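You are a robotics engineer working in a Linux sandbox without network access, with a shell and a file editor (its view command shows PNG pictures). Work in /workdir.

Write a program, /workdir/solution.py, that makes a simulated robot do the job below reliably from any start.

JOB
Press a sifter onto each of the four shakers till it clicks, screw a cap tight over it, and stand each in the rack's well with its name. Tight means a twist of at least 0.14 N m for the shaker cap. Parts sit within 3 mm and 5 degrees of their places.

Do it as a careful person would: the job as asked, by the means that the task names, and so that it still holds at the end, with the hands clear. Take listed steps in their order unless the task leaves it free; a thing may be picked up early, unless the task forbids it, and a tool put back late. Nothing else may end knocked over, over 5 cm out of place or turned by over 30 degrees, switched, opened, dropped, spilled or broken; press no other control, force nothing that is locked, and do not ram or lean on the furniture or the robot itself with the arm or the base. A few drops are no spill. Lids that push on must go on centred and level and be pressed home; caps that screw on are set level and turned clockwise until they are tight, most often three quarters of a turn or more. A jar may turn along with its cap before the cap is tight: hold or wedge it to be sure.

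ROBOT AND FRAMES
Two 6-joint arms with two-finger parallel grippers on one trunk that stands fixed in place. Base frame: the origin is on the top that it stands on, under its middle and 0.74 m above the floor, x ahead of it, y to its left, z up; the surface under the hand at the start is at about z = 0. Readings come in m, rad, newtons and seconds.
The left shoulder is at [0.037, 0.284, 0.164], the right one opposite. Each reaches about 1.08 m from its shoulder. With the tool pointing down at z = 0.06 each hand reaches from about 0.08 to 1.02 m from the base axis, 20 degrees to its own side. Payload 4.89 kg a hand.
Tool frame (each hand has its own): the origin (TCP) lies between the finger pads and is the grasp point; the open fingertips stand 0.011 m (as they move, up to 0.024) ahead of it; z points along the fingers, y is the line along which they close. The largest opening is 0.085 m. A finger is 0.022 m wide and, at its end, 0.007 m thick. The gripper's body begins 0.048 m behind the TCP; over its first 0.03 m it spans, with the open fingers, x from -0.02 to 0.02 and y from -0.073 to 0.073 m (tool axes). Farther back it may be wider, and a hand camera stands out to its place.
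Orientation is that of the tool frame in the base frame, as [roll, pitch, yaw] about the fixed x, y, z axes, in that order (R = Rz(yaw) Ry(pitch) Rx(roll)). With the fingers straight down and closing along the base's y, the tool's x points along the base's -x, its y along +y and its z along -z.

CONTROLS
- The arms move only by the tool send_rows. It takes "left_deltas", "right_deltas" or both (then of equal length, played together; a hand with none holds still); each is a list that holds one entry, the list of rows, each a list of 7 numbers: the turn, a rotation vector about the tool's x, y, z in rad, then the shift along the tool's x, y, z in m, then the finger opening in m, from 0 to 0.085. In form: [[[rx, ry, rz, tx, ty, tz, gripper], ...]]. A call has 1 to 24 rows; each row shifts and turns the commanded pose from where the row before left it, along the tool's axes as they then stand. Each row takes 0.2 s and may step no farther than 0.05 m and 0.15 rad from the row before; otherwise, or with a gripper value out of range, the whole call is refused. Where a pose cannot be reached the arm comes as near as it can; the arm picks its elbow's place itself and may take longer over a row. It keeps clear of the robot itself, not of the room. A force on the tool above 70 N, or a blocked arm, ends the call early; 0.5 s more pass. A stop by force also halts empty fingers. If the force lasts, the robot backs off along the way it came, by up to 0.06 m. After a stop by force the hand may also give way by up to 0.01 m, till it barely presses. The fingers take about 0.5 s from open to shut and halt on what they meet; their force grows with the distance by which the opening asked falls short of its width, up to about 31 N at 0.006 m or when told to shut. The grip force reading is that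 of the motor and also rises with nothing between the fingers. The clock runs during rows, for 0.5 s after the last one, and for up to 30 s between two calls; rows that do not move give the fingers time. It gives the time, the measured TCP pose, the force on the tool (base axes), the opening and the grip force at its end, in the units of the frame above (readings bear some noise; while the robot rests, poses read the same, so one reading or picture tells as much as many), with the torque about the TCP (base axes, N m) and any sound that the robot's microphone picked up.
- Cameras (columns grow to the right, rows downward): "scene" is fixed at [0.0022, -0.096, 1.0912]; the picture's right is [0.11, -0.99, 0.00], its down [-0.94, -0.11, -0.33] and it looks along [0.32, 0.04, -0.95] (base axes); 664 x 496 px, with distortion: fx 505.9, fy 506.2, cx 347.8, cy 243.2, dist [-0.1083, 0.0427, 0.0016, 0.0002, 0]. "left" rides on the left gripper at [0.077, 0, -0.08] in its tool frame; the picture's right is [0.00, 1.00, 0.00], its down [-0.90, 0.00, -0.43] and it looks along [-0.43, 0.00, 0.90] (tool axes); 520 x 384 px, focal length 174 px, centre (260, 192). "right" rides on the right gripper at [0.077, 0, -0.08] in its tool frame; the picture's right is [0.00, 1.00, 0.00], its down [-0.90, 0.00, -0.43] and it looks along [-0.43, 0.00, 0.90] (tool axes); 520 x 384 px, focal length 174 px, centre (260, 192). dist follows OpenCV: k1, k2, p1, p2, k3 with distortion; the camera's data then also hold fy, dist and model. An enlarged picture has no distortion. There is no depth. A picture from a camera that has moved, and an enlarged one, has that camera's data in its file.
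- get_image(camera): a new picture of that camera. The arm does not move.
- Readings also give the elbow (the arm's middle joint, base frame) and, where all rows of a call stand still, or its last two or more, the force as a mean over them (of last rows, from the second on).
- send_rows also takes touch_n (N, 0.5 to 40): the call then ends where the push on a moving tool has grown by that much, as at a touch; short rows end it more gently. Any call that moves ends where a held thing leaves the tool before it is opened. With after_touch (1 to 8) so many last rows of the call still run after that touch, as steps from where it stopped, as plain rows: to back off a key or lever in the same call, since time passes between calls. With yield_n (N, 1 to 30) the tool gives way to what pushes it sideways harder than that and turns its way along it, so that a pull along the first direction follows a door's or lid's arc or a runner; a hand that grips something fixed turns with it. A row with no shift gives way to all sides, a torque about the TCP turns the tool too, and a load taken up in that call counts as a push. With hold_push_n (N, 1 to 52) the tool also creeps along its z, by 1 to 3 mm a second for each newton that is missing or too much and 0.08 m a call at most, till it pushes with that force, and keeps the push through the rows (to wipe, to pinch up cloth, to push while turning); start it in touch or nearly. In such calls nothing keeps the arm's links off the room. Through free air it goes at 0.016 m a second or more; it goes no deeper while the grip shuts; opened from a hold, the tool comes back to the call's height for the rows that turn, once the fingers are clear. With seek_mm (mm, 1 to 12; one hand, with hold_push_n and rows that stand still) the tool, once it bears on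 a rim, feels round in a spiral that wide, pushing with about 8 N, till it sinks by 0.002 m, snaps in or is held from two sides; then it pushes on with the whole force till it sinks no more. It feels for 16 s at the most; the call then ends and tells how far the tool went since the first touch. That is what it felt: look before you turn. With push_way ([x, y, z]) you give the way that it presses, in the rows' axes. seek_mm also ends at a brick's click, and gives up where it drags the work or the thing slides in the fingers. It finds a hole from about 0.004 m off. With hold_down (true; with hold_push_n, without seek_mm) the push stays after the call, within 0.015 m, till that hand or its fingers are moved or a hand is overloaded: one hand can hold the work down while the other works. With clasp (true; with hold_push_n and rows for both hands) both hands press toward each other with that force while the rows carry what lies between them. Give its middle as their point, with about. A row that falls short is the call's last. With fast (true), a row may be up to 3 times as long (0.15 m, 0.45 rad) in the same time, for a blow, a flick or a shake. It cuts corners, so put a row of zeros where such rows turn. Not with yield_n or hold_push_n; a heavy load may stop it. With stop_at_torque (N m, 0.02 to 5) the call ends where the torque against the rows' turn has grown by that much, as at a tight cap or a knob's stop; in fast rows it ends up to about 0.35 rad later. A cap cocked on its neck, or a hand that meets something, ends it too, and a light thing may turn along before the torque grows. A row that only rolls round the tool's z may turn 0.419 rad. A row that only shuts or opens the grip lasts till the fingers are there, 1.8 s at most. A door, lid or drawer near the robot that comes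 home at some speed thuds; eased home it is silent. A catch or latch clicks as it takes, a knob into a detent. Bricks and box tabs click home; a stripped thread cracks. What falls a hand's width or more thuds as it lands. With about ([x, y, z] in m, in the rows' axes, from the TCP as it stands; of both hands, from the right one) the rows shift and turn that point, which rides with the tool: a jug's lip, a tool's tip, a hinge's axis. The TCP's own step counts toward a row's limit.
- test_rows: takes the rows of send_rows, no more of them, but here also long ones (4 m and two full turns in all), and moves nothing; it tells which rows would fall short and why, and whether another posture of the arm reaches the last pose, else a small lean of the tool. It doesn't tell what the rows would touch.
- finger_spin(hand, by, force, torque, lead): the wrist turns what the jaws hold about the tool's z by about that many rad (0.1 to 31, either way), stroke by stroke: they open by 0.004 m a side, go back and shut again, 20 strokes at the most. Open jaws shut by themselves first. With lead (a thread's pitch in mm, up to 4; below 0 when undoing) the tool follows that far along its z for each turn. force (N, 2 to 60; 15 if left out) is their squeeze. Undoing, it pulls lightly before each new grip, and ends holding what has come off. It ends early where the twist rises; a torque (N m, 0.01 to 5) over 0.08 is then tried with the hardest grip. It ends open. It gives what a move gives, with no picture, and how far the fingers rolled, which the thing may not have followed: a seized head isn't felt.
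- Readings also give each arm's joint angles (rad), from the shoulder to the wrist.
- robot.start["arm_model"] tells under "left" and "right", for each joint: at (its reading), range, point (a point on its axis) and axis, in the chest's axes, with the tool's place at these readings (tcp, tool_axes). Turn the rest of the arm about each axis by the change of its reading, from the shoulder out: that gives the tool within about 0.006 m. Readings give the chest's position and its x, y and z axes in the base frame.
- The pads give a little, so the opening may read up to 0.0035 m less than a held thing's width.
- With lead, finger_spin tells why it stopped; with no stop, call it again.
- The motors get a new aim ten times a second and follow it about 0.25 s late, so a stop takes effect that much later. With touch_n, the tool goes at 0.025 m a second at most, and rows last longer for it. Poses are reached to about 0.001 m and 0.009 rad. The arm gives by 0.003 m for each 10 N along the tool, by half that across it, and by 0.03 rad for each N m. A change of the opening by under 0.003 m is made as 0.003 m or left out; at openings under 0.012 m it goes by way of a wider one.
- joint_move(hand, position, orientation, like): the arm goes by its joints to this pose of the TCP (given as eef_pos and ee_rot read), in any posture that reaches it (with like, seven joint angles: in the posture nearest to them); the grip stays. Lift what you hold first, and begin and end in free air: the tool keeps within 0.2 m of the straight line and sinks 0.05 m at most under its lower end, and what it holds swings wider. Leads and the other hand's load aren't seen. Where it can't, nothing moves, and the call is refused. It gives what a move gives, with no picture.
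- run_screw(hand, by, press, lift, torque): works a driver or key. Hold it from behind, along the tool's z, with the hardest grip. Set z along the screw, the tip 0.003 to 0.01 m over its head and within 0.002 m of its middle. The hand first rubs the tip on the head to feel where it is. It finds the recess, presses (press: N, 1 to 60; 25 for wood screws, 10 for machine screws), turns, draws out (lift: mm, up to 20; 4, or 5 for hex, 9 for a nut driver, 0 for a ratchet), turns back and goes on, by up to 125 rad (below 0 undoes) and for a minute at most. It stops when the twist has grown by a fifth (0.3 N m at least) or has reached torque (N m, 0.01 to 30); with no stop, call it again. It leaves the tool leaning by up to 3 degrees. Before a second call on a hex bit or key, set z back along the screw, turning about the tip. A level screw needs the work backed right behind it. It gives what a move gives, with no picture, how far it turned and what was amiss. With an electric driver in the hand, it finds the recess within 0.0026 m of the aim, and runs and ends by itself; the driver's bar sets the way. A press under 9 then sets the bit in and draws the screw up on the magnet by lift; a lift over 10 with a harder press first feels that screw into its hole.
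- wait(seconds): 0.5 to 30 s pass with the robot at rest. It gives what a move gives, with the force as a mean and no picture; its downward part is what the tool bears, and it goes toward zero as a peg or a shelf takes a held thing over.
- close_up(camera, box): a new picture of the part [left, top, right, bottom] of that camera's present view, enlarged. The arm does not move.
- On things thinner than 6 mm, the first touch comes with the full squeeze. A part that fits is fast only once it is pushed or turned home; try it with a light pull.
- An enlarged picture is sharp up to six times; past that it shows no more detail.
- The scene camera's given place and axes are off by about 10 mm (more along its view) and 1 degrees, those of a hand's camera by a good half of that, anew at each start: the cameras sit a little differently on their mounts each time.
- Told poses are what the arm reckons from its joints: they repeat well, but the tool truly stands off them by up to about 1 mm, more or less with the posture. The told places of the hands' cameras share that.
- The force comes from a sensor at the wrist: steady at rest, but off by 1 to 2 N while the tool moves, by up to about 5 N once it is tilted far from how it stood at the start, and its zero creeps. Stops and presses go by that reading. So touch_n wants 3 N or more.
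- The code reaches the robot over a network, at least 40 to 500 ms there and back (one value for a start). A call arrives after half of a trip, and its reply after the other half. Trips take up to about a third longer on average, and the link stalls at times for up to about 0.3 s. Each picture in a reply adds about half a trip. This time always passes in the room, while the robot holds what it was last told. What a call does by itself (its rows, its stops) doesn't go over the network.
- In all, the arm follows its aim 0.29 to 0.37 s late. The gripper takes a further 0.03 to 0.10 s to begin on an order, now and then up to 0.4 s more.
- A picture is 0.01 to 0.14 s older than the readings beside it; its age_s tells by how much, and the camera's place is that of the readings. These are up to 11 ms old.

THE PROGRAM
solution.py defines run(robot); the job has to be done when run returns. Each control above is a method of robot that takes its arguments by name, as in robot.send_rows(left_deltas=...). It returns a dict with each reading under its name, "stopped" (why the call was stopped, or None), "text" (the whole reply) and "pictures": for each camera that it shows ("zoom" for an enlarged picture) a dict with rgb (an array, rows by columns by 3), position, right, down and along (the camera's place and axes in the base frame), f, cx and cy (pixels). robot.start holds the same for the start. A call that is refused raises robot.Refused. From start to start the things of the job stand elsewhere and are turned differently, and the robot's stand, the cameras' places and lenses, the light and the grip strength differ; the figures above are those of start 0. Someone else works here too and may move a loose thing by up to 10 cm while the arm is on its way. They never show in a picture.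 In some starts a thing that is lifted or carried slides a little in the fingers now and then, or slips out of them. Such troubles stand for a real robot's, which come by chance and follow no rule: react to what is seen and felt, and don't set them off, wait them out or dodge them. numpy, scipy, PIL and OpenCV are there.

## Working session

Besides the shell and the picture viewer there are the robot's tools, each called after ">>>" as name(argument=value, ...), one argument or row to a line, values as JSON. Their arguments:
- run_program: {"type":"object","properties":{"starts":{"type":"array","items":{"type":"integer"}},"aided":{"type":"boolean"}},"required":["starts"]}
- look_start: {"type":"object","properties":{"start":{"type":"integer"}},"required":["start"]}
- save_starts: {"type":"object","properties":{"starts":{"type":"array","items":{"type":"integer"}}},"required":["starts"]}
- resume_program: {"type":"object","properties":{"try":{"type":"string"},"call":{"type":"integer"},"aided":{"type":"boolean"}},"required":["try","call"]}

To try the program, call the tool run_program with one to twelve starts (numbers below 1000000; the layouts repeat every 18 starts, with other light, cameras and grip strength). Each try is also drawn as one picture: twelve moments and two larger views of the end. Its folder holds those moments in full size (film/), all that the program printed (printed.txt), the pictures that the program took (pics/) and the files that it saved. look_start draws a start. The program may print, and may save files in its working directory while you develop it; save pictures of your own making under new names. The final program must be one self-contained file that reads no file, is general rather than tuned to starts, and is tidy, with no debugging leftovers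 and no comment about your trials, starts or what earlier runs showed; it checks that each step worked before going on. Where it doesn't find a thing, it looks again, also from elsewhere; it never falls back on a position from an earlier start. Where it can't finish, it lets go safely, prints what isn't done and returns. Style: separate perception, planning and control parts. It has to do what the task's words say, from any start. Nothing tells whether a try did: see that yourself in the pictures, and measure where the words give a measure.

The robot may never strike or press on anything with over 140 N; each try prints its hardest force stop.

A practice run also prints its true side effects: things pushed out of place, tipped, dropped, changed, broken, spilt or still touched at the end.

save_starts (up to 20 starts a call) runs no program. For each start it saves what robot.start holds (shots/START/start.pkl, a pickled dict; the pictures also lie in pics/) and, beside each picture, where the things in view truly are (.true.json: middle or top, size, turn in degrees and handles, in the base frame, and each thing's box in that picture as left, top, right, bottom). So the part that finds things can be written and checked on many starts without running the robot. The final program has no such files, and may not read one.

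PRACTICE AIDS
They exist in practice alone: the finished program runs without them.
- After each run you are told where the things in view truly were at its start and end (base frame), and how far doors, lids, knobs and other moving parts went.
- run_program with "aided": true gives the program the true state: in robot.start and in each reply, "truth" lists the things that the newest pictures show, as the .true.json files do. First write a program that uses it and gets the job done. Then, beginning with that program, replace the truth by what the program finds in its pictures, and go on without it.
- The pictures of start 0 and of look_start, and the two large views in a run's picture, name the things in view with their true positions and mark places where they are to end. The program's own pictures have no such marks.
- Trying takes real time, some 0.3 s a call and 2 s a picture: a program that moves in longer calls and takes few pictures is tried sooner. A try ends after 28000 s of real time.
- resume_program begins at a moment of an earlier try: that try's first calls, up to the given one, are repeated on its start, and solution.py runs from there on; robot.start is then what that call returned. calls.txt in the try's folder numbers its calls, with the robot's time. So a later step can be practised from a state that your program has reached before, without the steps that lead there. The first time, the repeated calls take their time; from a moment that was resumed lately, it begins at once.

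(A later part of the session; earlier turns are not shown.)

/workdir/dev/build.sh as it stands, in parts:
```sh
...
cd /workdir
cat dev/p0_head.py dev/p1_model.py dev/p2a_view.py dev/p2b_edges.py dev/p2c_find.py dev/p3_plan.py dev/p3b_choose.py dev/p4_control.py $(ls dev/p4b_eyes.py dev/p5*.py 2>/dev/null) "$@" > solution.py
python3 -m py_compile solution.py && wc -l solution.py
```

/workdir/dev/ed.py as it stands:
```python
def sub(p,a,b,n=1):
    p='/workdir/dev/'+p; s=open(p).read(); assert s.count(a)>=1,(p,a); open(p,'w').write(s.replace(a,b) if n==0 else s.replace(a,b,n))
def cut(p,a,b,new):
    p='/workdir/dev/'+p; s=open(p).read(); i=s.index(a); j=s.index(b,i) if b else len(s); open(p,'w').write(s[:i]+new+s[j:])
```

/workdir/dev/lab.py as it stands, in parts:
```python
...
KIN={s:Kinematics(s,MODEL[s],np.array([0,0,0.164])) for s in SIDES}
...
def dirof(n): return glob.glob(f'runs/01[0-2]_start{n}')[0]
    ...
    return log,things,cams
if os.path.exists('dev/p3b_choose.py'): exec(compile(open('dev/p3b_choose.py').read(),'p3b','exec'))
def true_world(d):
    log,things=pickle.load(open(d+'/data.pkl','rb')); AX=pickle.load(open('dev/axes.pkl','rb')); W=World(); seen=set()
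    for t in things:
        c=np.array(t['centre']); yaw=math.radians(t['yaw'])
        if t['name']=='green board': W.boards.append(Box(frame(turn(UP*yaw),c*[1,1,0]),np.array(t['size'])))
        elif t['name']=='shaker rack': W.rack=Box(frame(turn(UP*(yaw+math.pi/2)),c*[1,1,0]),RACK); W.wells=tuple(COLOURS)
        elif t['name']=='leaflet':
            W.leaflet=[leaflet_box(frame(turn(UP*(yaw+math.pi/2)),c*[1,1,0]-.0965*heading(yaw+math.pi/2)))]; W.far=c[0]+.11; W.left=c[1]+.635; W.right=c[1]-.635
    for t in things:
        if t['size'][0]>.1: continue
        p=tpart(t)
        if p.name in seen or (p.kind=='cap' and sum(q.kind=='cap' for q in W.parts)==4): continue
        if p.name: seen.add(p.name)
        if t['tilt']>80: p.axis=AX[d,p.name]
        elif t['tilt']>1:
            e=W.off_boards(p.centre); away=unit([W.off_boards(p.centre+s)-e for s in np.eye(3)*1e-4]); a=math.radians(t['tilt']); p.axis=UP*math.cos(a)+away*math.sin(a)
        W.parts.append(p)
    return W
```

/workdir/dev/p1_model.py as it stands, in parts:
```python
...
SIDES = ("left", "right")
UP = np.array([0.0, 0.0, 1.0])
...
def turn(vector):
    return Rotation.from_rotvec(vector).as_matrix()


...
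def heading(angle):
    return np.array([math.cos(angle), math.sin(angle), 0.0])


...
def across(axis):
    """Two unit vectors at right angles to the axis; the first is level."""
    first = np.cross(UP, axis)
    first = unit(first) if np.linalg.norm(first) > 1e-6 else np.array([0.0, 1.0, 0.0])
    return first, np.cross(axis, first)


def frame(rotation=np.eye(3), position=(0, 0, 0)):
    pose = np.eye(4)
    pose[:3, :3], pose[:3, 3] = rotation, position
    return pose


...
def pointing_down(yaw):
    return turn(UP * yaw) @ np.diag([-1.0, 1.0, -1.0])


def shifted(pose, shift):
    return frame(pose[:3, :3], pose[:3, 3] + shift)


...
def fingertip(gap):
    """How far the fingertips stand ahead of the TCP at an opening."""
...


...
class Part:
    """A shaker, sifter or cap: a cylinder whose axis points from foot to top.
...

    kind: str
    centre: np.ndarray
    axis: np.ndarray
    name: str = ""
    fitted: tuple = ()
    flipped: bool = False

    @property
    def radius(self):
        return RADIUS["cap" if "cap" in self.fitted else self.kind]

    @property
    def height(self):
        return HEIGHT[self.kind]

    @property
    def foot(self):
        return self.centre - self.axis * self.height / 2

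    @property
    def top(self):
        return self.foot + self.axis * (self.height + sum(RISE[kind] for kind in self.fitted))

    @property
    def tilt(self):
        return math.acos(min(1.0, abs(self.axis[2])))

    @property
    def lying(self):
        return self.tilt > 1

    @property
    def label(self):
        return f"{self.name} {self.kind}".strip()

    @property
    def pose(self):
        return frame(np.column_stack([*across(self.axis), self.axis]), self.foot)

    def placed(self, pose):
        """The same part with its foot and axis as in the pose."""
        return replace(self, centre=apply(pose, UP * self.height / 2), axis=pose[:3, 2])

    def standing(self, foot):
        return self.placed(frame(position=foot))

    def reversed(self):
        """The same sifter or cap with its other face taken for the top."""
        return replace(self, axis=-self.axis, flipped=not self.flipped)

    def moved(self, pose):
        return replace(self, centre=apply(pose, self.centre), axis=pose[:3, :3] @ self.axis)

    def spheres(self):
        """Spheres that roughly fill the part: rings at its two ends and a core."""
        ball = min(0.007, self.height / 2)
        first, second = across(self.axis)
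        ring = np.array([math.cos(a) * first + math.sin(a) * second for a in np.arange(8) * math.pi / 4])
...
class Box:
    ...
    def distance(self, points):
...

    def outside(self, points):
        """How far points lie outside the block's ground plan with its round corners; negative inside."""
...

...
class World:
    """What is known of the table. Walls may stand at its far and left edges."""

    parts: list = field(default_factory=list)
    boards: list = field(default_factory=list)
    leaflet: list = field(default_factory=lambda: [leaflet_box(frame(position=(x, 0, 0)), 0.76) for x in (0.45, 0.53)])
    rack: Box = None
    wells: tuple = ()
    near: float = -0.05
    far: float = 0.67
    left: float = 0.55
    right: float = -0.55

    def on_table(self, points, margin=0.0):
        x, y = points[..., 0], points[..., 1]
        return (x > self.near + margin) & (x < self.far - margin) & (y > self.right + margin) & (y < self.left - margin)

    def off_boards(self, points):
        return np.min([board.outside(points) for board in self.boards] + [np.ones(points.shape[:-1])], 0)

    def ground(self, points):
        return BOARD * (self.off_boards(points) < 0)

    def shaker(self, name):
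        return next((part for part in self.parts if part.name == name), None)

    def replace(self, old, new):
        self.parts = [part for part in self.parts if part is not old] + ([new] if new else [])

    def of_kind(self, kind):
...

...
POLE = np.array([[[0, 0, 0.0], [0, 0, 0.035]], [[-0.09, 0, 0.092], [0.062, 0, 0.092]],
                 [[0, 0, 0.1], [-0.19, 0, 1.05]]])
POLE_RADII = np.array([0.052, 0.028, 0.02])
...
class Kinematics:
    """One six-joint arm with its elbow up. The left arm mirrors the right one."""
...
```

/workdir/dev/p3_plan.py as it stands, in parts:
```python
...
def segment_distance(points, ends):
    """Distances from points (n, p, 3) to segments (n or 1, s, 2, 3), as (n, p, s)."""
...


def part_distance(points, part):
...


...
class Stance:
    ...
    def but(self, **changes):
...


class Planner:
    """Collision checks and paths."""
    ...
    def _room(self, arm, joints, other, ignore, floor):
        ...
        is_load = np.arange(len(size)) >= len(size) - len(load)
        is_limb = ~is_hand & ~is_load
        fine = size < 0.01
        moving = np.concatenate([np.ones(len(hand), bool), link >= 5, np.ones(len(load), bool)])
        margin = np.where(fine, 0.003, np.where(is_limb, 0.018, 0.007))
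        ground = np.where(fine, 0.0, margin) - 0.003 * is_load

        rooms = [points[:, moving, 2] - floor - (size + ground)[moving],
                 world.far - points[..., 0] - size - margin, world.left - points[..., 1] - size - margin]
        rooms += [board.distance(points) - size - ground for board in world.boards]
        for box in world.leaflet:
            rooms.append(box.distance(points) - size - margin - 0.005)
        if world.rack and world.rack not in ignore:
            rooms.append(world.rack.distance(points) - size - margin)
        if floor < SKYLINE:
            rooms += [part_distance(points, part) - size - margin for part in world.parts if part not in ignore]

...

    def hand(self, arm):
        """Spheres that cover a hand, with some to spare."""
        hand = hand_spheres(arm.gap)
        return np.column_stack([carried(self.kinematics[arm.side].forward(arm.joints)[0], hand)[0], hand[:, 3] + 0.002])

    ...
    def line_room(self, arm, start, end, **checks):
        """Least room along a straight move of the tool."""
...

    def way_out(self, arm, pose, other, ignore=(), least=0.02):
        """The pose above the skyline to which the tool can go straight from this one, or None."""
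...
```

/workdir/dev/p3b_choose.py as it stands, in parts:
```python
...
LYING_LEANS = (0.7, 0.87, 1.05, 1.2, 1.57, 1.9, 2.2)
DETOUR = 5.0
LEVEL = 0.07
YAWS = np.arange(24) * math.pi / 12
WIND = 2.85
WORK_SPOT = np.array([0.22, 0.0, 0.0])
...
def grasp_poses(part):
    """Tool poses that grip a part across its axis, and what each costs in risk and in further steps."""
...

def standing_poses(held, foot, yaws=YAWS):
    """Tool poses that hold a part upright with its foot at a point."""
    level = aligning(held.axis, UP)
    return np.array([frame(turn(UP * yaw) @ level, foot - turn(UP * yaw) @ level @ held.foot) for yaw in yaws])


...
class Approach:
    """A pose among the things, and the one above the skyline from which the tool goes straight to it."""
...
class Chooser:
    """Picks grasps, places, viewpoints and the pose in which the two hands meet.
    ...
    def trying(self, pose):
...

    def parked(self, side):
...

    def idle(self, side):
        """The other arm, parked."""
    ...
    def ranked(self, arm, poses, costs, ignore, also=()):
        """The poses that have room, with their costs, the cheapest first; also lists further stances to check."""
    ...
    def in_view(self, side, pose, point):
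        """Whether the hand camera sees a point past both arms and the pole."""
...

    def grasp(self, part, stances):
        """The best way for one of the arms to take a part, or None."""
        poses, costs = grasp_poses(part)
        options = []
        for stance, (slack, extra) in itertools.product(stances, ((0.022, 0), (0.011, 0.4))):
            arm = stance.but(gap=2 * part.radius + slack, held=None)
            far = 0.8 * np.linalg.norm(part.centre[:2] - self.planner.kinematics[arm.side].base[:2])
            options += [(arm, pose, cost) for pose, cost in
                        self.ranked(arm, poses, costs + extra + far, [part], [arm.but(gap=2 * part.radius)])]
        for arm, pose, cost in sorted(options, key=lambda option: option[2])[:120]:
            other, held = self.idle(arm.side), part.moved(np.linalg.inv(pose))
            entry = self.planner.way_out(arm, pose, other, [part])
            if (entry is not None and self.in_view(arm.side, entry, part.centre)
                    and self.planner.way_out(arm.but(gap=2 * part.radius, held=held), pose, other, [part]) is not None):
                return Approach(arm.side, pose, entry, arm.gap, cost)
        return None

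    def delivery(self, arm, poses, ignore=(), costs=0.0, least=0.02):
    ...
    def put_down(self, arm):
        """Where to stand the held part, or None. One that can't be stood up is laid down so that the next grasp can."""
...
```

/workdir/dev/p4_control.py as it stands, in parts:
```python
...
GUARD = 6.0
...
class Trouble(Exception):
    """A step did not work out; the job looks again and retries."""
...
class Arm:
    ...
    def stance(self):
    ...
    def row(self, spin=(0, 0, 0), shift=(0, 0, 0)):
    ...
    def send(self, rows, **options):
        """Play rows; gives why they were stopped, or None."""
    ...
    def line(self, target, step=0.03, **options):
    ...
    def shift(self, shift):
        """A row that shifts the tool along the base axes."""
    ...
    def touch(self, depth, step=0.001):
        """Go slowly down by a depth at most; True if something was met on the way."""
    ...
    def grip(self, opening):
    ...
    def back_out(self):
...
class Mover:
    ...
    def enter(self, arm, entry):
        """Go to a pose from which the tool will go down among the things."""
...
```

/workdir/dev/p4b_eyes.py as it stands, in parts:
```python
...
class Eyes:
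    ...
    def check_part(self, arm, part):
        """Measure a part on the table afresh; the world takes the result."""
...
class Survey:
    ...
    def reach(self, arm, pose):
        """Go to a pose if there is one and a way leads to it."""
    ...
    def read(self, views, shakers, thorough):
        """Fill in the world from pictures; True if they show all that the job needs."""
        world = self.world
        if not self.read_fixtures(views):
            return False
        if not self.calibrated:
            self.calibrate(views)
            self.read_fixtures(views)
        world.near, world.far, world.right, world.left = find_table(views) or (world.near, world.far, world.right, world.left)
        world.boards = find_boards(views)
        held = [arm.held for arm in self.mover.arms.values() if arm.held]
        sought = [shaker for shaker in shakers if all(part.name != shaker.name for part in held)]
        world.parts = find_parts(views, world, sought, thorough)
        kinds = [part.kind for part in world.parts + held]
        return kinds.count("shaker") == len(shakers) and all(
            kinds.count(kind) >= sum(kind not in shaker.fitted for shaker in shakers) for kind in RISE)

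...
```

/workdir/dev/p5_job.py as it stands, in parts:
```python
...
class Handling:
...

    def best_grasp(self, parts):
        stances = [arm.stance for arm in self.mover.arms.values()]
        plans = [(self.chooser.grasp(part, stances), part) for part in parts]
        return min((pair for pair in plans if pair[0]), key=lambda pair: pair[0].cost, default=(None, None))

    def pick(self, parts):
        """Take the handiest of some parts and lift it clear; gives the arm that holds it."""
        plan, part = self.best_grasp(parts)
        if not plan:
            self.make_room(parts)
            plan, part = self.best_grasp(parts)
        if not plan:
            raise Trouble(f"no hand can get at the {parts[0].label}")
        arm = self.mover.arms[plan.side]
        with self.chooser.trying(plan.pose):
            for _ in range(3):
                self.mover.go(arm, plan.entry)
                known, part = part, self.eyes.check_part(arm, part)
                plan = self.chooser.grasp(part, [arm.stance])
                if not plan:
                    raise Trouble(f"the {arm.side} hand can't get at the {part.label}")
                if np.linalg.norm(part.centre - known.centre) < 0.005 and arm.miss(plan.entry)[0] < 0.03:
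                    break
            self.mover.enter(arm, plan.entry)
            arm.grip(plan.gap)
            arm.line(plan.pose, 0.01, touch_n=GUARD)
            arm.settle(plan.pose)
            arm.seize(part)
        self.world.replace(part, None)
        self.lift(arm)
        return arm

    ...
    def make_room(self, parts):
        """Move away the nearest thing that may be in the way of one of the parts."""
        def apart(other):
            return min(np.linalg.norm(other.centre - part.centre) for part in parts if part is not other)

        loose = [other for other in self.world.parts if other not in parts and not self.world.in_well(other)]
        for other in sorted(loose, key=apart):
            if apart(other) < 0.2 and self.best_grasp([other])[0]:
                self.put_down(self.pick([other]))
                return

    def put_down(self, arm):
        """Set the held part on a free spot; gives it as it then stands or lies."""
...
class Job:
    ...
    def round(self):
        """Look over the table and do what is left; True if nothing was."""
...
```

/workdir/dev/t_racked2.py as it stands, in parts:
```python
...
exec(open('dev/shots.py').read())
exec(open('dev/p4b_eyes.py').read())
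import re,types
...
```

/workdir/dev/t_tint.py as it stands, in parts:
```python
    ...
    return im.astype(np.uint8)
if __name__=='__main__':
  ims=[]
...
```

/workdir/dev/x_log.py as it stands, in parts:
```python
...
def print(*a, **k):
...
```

```bash
cd /workdir; (python3 dev/t_disc.py > /tmp/disc.out 2>&1 &) ; python3 - <<'E'
exec(open('/workdir/dev/ed.py').read())
sub('p1_model.py','''    """What is known of the table. Walls may stand at its far and left edges."""
''','''    """What is known of the table. walls: the x and y up to which there is no wall beyond its far and left edges."""
''')
sub('p1_model.py','''    right: float = -0.55

''','''    right: float = -0.55
    walls: tuple = (far, left)

    def push_back_walls(self):
        """The walls stand no nearer than the table's edges and the shakers reach."""
        spheres = np.vstack([(self.far, self.left, 0, 0)] + [part.spheres() for part in self.of_kind("shaker")])
        self.walls = tuple(np.maximum(self.walls, np.max(spheres[:, :2] + spheres[:, 3:], 0)))

''')
sub('p3_plan.py','''                 world.far - points[..., 0] - size - margin, world.left - points[..., 1] - size - margin]''','''                 np.min(world.walls - points[..., :2], -1) - size - margin]''')
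sub('p3_plan.py','''    def hand(self, arm):''','''    def fits(self, part, ignore):
        """Whether a part could be at its place without being in anything else."""
        world, (points, size) = self.world, np.hsplit(part.spheres(), [3])
        posts = np.array([[kinematics.base * [1, 1, 0], kinematics.base] for kinematics in self.kinematics.values()] + [POLE[0]])
        gaps = [box.distance(points) for box in (world.rack, *world.leaflet, *world.boards)]
        gaps += [part_distance(points, other) for other in world.parts if other not in ignore]
        gaps += [np.min(segment_distance(points[None], posts[None])[0] - [*Kinematics.LINK_RADII[[0, 0]], POLE_RADII[0]], 1)]
        return world.on_table(part.centre) and np.min(gaps - size.T) > -0.003

    def hand(self, arm):''')
sub('p4b_eyes.py','''        kinds = [part.kind for part in world.parts + held]''','''        world.push_back_walls()
        kinds = [part.kind for part in world.parts + held]''')
sub('p3b_choose.py','''def standing_poses(''','''def rolling_presses(shaker, way):
    """Tool poses, with their costs, whose shut fingertips touch the top of a lying shaker, to roll it along a way."""
    top = shaker.centre - 0.008 * shaker.axis + UP * shaker.radius
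    corners = np.array(list(itertools.product((-0.011, 0.011), (-0.007, 0.007), [fingertip(0)])))
    poses, costs = [], []
    for lean, toward, yaw in itertools.product((0.3, 0.5, 0.7, 0.9), YAWS[::3], YAWS[::3]):
        axes = turn(UP * math.atan2(way[1], way[0])) @ turn(heading(toward) * lean) @ pointing_down(yaw)
        depths = corners @ axes.T @ (0.2 * way - UP)
        poses.append(frame(axes, top - axes @ corners[depths > depths.max() - 0.0005].mean(0)))
        costs.append(lean + abs(math.sin(2 * yaw)) + abs(math.sin(2 * toward)))
    return np.array(poses), np.array(costs)


def standing_poses(''')
sub('p3b_choose.py','''DETOUR = 5.0
''','''DETOUR = 5.0
STROKE = 0.036
''')
sub('p3b_choose.py','''    def grasp(self, part, stances):
        """The best way for one of the arms to take a part, or None."""
        poses, costs = grasp_poses(part)
        options = []''','''    def grasp(self, part, stances, ignore=()):
        """The best way for one of the arms to take a part, or None."""
        poses, costs = grasp_poses(part)
        options, ignore = [], [part, *ignore]''')
sub('p3b_choose.py','''costs + extra + far, [part], [arm''','''costs + extra + far, ignore, [arm''')
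sub('p3b_choose.py','''            entry = self.planner.way_out(arm, pose, other, [part])''','''            entry = self.planner.way_out(arm, pose, other, ignore)''')
sub('p3b_choose.py','''pose, other, [part]) is not None):
                return Approach(arm.side, pose, entry, arm.gap, cost)
        return None
''','''pose, other, ignore) is not None):
                return Approach(arm.side, pose, entry, arm.gap, cost)
        return None

    def rolling(self, shaker, stances):
        """The way along which a lying shaker soonest rolls to where it can be grasped and how to press on it, or None."""
        ways = [side * across(shaker.axis)[0] for side in (1, -1)]
        for strokes in range(1, 7):
            for way in ways:
                rolled = shaker.moved(frame(position=way * strokes * STROKE / 2))
                if not self.planner.fits(rolled, [shaker]):
                    ways = [other for other in ways if other is not way]
                elif self.grasp(rolled, stances, [shaker]) and (plan := self.pressing(shaker, way, stances)):
                    return way, plan
        return None

    def pressing(self, shaker, way, stances):
        """How one of the arms can press on a lying shaker and roll it one stroke along a way, or None."""
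        arms = [stance.but(gap=0.0, held=None) for stance in stances]
        options = [(arm, *option) for arm in arms for option in self.ranked(arm, *rolling_presses(shaker, way), [shaker])]
        for arm, pose, cost in sorted(options, key=lambda option: option[2])[:60]:
            checks = dict(other=self.idle(arm.side), ignore=[shaker])
            entry, end = self.planner.way_out(arm, shifted(pose, UP * 0.008), **checks), shifted(pose, (way - 0.2 * UP) * STROKE)
            if (entry is not None and self.in_view(arm.side, entry, shaker.centre)
                    and min(self.planner.line_room(arm, end, other, **checks) for other in (pose, entry)) >= 0):
                return Approach(arm.side, pose, entry, 0.0, cost)
        return None
''')
cut('p5_job.py','''    def best_grasp(self, parts):''','''        arm = self.mover.arms[plan.side]
        with self.chooser.trying(plan.pose):
            for _ in range(3):''','''    @property
    def stances(self):
        return [arm.stance for arm in self.mover.arms.values()]

    def best_grasp(self, parts):
        plans = [(self.chooser.grasp(part, self.stances), part) for part in parts]
        return min((pair for pair in plans if pair[0]), key=lambda pair: pair[0].cost, default=(None, None))

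    def get_at(self, parts):
        """The handiest of some parts and its grasp. If there is none, a lying shaker is rolled clear or room is made."""
        for _ in range(8):
            plan, part = self.best_grasp(parts)
            if plan:
                return plan, part
            if parts[0].kind == "shaker" and parts[0].lying and (rolling := self.chooser.rolling(parts[0], self.stances)):
                parts = [self.roll(parts[0], *rolling)]
            elif not self.make_room(parts):
                break
        raise Trouble(f"no hand can get at the {parts[0].label}")

    def roll(self, shaker, way, plan):
        """Roll a lying shaker one stroke under the shut fingertips; gives it as it then lies."""
        arm = self.mover.arms[plan.side]
        with self.chooser.trying(plan.pose):
            arm.grip(0.0)
            self.mover.enter(arm, plan.entry)
            known, shaker = shaker, self.eyes.check_part(arm, shaker)
            if np.linalg.norm(shaker.centre - known.centre) > 0.002:
                return shaker
            arm.line(shifted(plan.pose, UP * 0.008), 0.01, touch_n=GUARD)
            if not arm.touch(0.016):
                raise Trouble(f"the fingertips did not meet the {shaker.label}")
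            arm.send([arm.shift(way * STROKE / 18)] * 18 + [arm.row()] * 2, hold_push_n=5, push_way=(-arm.pose[2, :3]).tolist())
            arm.send([arm.shift(UP * 0.001)] * 8)
            arm.back_out()
        rolled = shaker.moved(frame(position=way * STROKE / 2))
        self.world.replace(shaker, rolled)
        return self.eyes.check_part(arm, rolled)

    def pick(self, parts):
        """Take the handiest of some parts and lift it clear; gives the arm that holds it."""
        plan, part = self.get_at(parts)
''')
sub('p5_job.py','''        """Move away the nearest thing that may be in the way of one of the parts."""''','''        """Move away the nearest thing that may be in the way of one of the parts; True if there was one."""''')
sub('p5_job.py','''                self.put_down(self.pick([other]))
                return
''','''                self.put_down(self.pick([other]))
                return True
        return False
''')
sub('lab.py',"W.right=c[1]-.635","W.right=c[1]-.635; W.near=c[0]+.12-.8; W.walls=(W.far,W.left)")
E
cat > dev/t_roll.py <<'E'
# Monte Carlo: a jar rolls from a random place till it meets something; can it be recovered?
exec(open('dev/lab.py').read())
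from multiprocessing import Pool
def job(seed):
    rng=np.random.default_rng(seed); n=18+seed%18; W=true_world(dirof(n) if n not in (19,24) else dirof(n-18)); P=Planner(KIN,W); C=Chooser(P)
    jars=W.of_kind('shaker'); jar=jars[rng.integers(len(jars))]; W.replace(jar,None)
    if rng.random()<.5: W.parts=[p for p in W.parts if rng.random()<.5]
    st=[C.parked(s) for s in SIDES]; far,left=W.far,W.left
    for _ in range(200):
        c=(jar.centre if rng.random()<.6 else WORK_SPOT)*[1,1,0]+.04*heading(rng.uniform(0,7)); a=rng.uniform(0,7)
        p=Part('shaker',c+UP*(.022+W.ground(c)),heading(a),jar.name,[(),('sifter',),('sifter','cap')][rng.integers(3)])
        if P.fits(p,[]): break
    W.far+=.01; W.left+=.01; way=heading(a+math.pi/2); hit='free'
    for k in range(int(rng.uniform(0,.4)/.002)):
        c=p.centre*[1,1,0]+way*.002; g=W.ground(c)
        if g<W.ground(p.centre): c+=way*.02
        q=replace(p,centre=c+UP*(.022+min(g,W.ground(p.centre)))); s=q.spheres()
        if (s[:,:2]+s[:,3:]).max(0)[0]>far+.03 or (s[:,:2]+s[:,3:]).max(0)[1]>left+.025: 
            hit='wall'; ax=np.array([0,1.,0]) if (s[:,0]+s[:,3]).max()>far+.03 else np.array([1.,0,0])
            if abs(p.axis@ax)>.7 and rng.random()<.6:
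                c=p.centre.copy(); c[int(ax[0])]=(far+.008,left+.003)[int(ax[0])]; q=replace(p,centre=c,axis=ax*np.sign(p.axis@ax)); p=q if P.fits(q,[]) else p
            break
        if not W.on_table(q.centre): return (seed,'off','off',p.centre.round(2).tolist())
        if not P.fits(q,[]): hit='thing'; break
        p=q
    W.replace(None,p); W.push_back_walls(); p0=p; t=time.time(); log=''
    for k in range(8):
        if C.grasp(p,st): return (seed,hit,'ok'+log,p0.centre.round(2).tolist(),round(time.time()-t))
        if r:=C.rolling(p,st): q=p.moved(frame(position=r[0]*STROKE/2)); W.replace(p,q); p=q; log+='r'; continue
        near=sorted((o for o in W.parts if o is not p and np.linalg.norm(o.centre-p.centre)<.2),key=lambda o:np.linalg.norm(o.centre-p.centre))
        o=next((o for o in near if C.grasp(o,st)),None)
        if not o: break
        W.replace(o,None); log+='m'
    return (seed,hit,'FAIL'+log,p.centre.round(3).tolist(),p.axis[:2].round(2).tolist(),round(time.time()-t),len(p.fitted),W.rack.outside(p.centre).round(3),W.leaflet[0].distance(p.centre).round(3))
if __name__=='__main__':
    with Pool(2) as Q: R=Q.map(job,range(int(sys.argv[1]),int(sys.argv[2])),1)
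    print(collections.Counter((r[1],r[2]) for r in R))
    for r in R:
        if r[2].startswith('FAIL'): print(*r)
E
sleep 100; cat /tmp/disc.out | cut -c1-120 | tail -32; time python3 dev/t_roll.py 0 200
```

```text
n cap 8_start1 560 0.6 -0.01 20 [0.4, -0.2, 1.6] [-0.33, 0.11] 0.8
n cap 8_start2 343 0.6 -0.01 22 [-0.3, 0.4, 1.6] [-0.14, -0.35] 1.0
F cap 8_start3 85 0.56 0.25 0 [1.0, 0.4, 0.0] [0.0, 0.0] 0.4
F cap 8_start3 217 0.49 0.32 0 [0.7, 0.9, 0.0] [0.0, 0.0] 0.4
F cap 8_start3 219 0.51 0.14 0 [1.2, 1.5, 0.0] [0.0, 0.0] 0.4
F cap 8_start3 221 0.51 0.11 0 [1.1, 1.5, 0.0] [0.0, 0.0] 0.4
F cap 8_start3 224 0.49 0.19 0 [0.5, 0.0, 0.0] [0.0, 0.0] 0.4
F cap 8_start3 226 0.48 0.17 0 [0.8, 0.3, 0.0] [0.0, 0.0] 0.4
F cap 8_start3 228 0.49 0.17 0 [0.5, 0.7, 0.0] [0.0, 0.0] 0.4
F sifter 8_start3 119 0.59 0.3 0 [-0.3, -0.0, 0.0] [0.0, 0.0] 0.8
F sifter 8_start3 231 0.62 0.36 0 [-0.4, -0.1, 0.0] [0.0, 0.0] 0.7
F sifter 8_start3 233 0.61 0.35 0 [-0.5, 0.3, 0.0] [0.0, 0.0] 0.7
F sifter 8_start3 235 0.6 0.33 0 [-0.7, 0.3, 0.0] [0.0, 0.0] 0.7
F sifter 8_start3 238 0.59 0.34 0 [-0.3, -0.4, 0.0] [0.0, 0.0] 0.6
F sifter 8_start3 240 0.6 0.3 0 [-0.6, -0.1, 0.0] [0.0, 0.0] 0.7
F sifter 8_start3 242 0.61 0.3 0 [-0.5, -0.4, 0.0] [0.0, 0.0] 0.6
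L cap 8_start3 138 0.4 0.02 90 [-0.7, -0.3, 0.4] [-0.48, 0.88] 0.4
L cap 8_start3 245 0.48 0.08 90 [-0.8, 0.4, -0.1] [-0.52, 0.86] 0.4
L cap 8_start3 249 0.48 0.01 90 [-0.5, 0.7, -0.1] [-0.52, 0.86] 0.4
L cap 8_start3 251 0.53 0.37 89 [-0.6, 0.4, 0.1] [-0.52, 0.85] 0.4
L cap 8_start3 254 0.52 0.05 90 [-1.1, 0.1, -0.1] [-0.51, 0.86] 0.4
L cap 8_start3 256 0.46 0.07 90 [-0.6, -0.0, 0.1] [-0.51, 0.86] 0.4
L cap 8_start3 258 0.49 0.03 89 [-0.9, -0.0, -0.0] [-0.52, 0.86] 0.4
L sifter 8_start3 156 0.33 0.03 89 [1.0, 0.8, 0.2] [0.28, 0.96] 1.8
L sifter 8_start3 261 0.46 0.11 90 [1.3, 0.3, 0.1] [0.25, 0.97] 1.8
L sifter 8_start3 263 0.39 0.12 90 [1.0, 0.9, 0.0] [0.26, 0.97] 1.8
L sifter 8_start3 265 0.39 0.13 90 [0.8, 0.6, 0.0] [0.25, 0.97] 1.7
L sifter 8_start3 268 0.46 0.19 90 [0.9, -0.1, 0.1] [0.25, 0.97] 1.0
L sifter 8_start3 270 0.45 0.17 90 [0.8, -0.1, 0.1] [0.25, 0.97] 1.7
L sifter 8_start3 272 0.47 0.06 90 [0.8, 0.0, 0.1] [0.25, 0.97] 1.9
158 1.05253164556962 0.51
Counter({('thing', 'ok'): 106, ('free', 'ok'): 48, ('thing', 'okr'): 23, ('off', 'off'): 5, ('thing', 'FAIL'): 4, ('thing', 'FAILm'): 3, ('free', 'okrr'): 2, ('wall', 'FAIL'): 2, ('free', 'okr'): 1, ('thing', 'FAILmmm'): 1, ('wall', 'ok'): 1, ('free', 'okrrrrr'): 1, ('thing', 'okrr'): 1, ('free', 'FAILmm'): 1, ('wall', 'okrr'): 1})
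42 thing FAIL [0.072, -0.001, 0.022] [-0.02, 1.0] 7 2 0.232 0.437
84 thing FAILmmm [0.072, -0.008, 0.022] [-0.02, 1.0] 33 2 0.227 0.452
86 thing FAIL [0.509, 0.237, 0.022] [-0.35, -0.94] 1 1 0.167 0.022
95 thing FAILm [0.091, 0.51, 0.022] [-0.96, 0.27] 9 1 0.376 0.447
100 wall FAIL [0.073, 0.71, 0.022] [0.86, 0.51] 5 2 0.544 0.598
110 thing FAILm [0.075, -0.026, 0.022] [-0.11, 0.99] 18 2 0.224 0.437
128 thing FAIL [0.074, -0.006, 0.022] [-0.19, 0.98] 7 1 0.225 0.439
131 wall FAIL [0.106, 0.76, 0.022] [0.84, 0.54] 6 1 0.558 0.575
149 thing FAILm [0.074, 0.041, 0.022] [0.08, 1.0] 16 0 0.22 0.435
155 free FAILmm [0.162, -0.378, 0.022] [-0.16, 0.99] 6 0 0.324 0.405
173 thing FAIL [0.02, 0.081, 0.022] [-0.71, 0.7] 8 0 0.284 0.489
real	4m40.829s
user	8m19.621s
sys	0m26.119s
```

```bash
cd /workdir; ls dev; wc -l dev/p*.py
```

```text
axes.pkl
base.py
build.sh
cal.pkl
col.pkl
collect.py
data.py
digest.py
ed.py
exp_common.py
gridview.py
lab.py
mont.py
p0_head.py
p1_model.py
p2a_view.py
p2b_edges.py
p2c_find.py
p3_plan.py
p3b_choose.py
p4_control.py
p4b_eyes.py
p5_job.py
sees.pkl
selfcol.py
shots.py
t_cal.py
t_capdim.py
t_col.py
t_col2.py
t_dbg.py
t_dim.py
t_dir.py
t_disc.py
t_false.py
t_find.py
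t_gen.py
t_held.py
t_held2.py
t_hold.py
t_insp.py
t_meas.py
t_plan.py
t_racked.py
t_racked2.py
t_roll.py
t_sees.py
t_shift.py
t_side.py
t_survey.py
t_tint.py
t_touch.py
t_why.py
undef.py
v1.py
v2.py
v3.py
v4.py
v5.py
x_flip.py
x_flip2.py
x_guard.py
x_log.py
x_seek.py
x_sign.py
    23 dev/p0_head.py
   355 dev/p1_model.py
   151 dev/p2a_view.py
   166 dev/p2b_edges.py
   366 dev/p2c_find.py
   212 dev/p3_plan.py
   351 dev/p3b_choose.py
   269 dev/p4_control.py
   172 dev/p4b_eyes.py
   400 dev/p5_job.py
  2465 total
```

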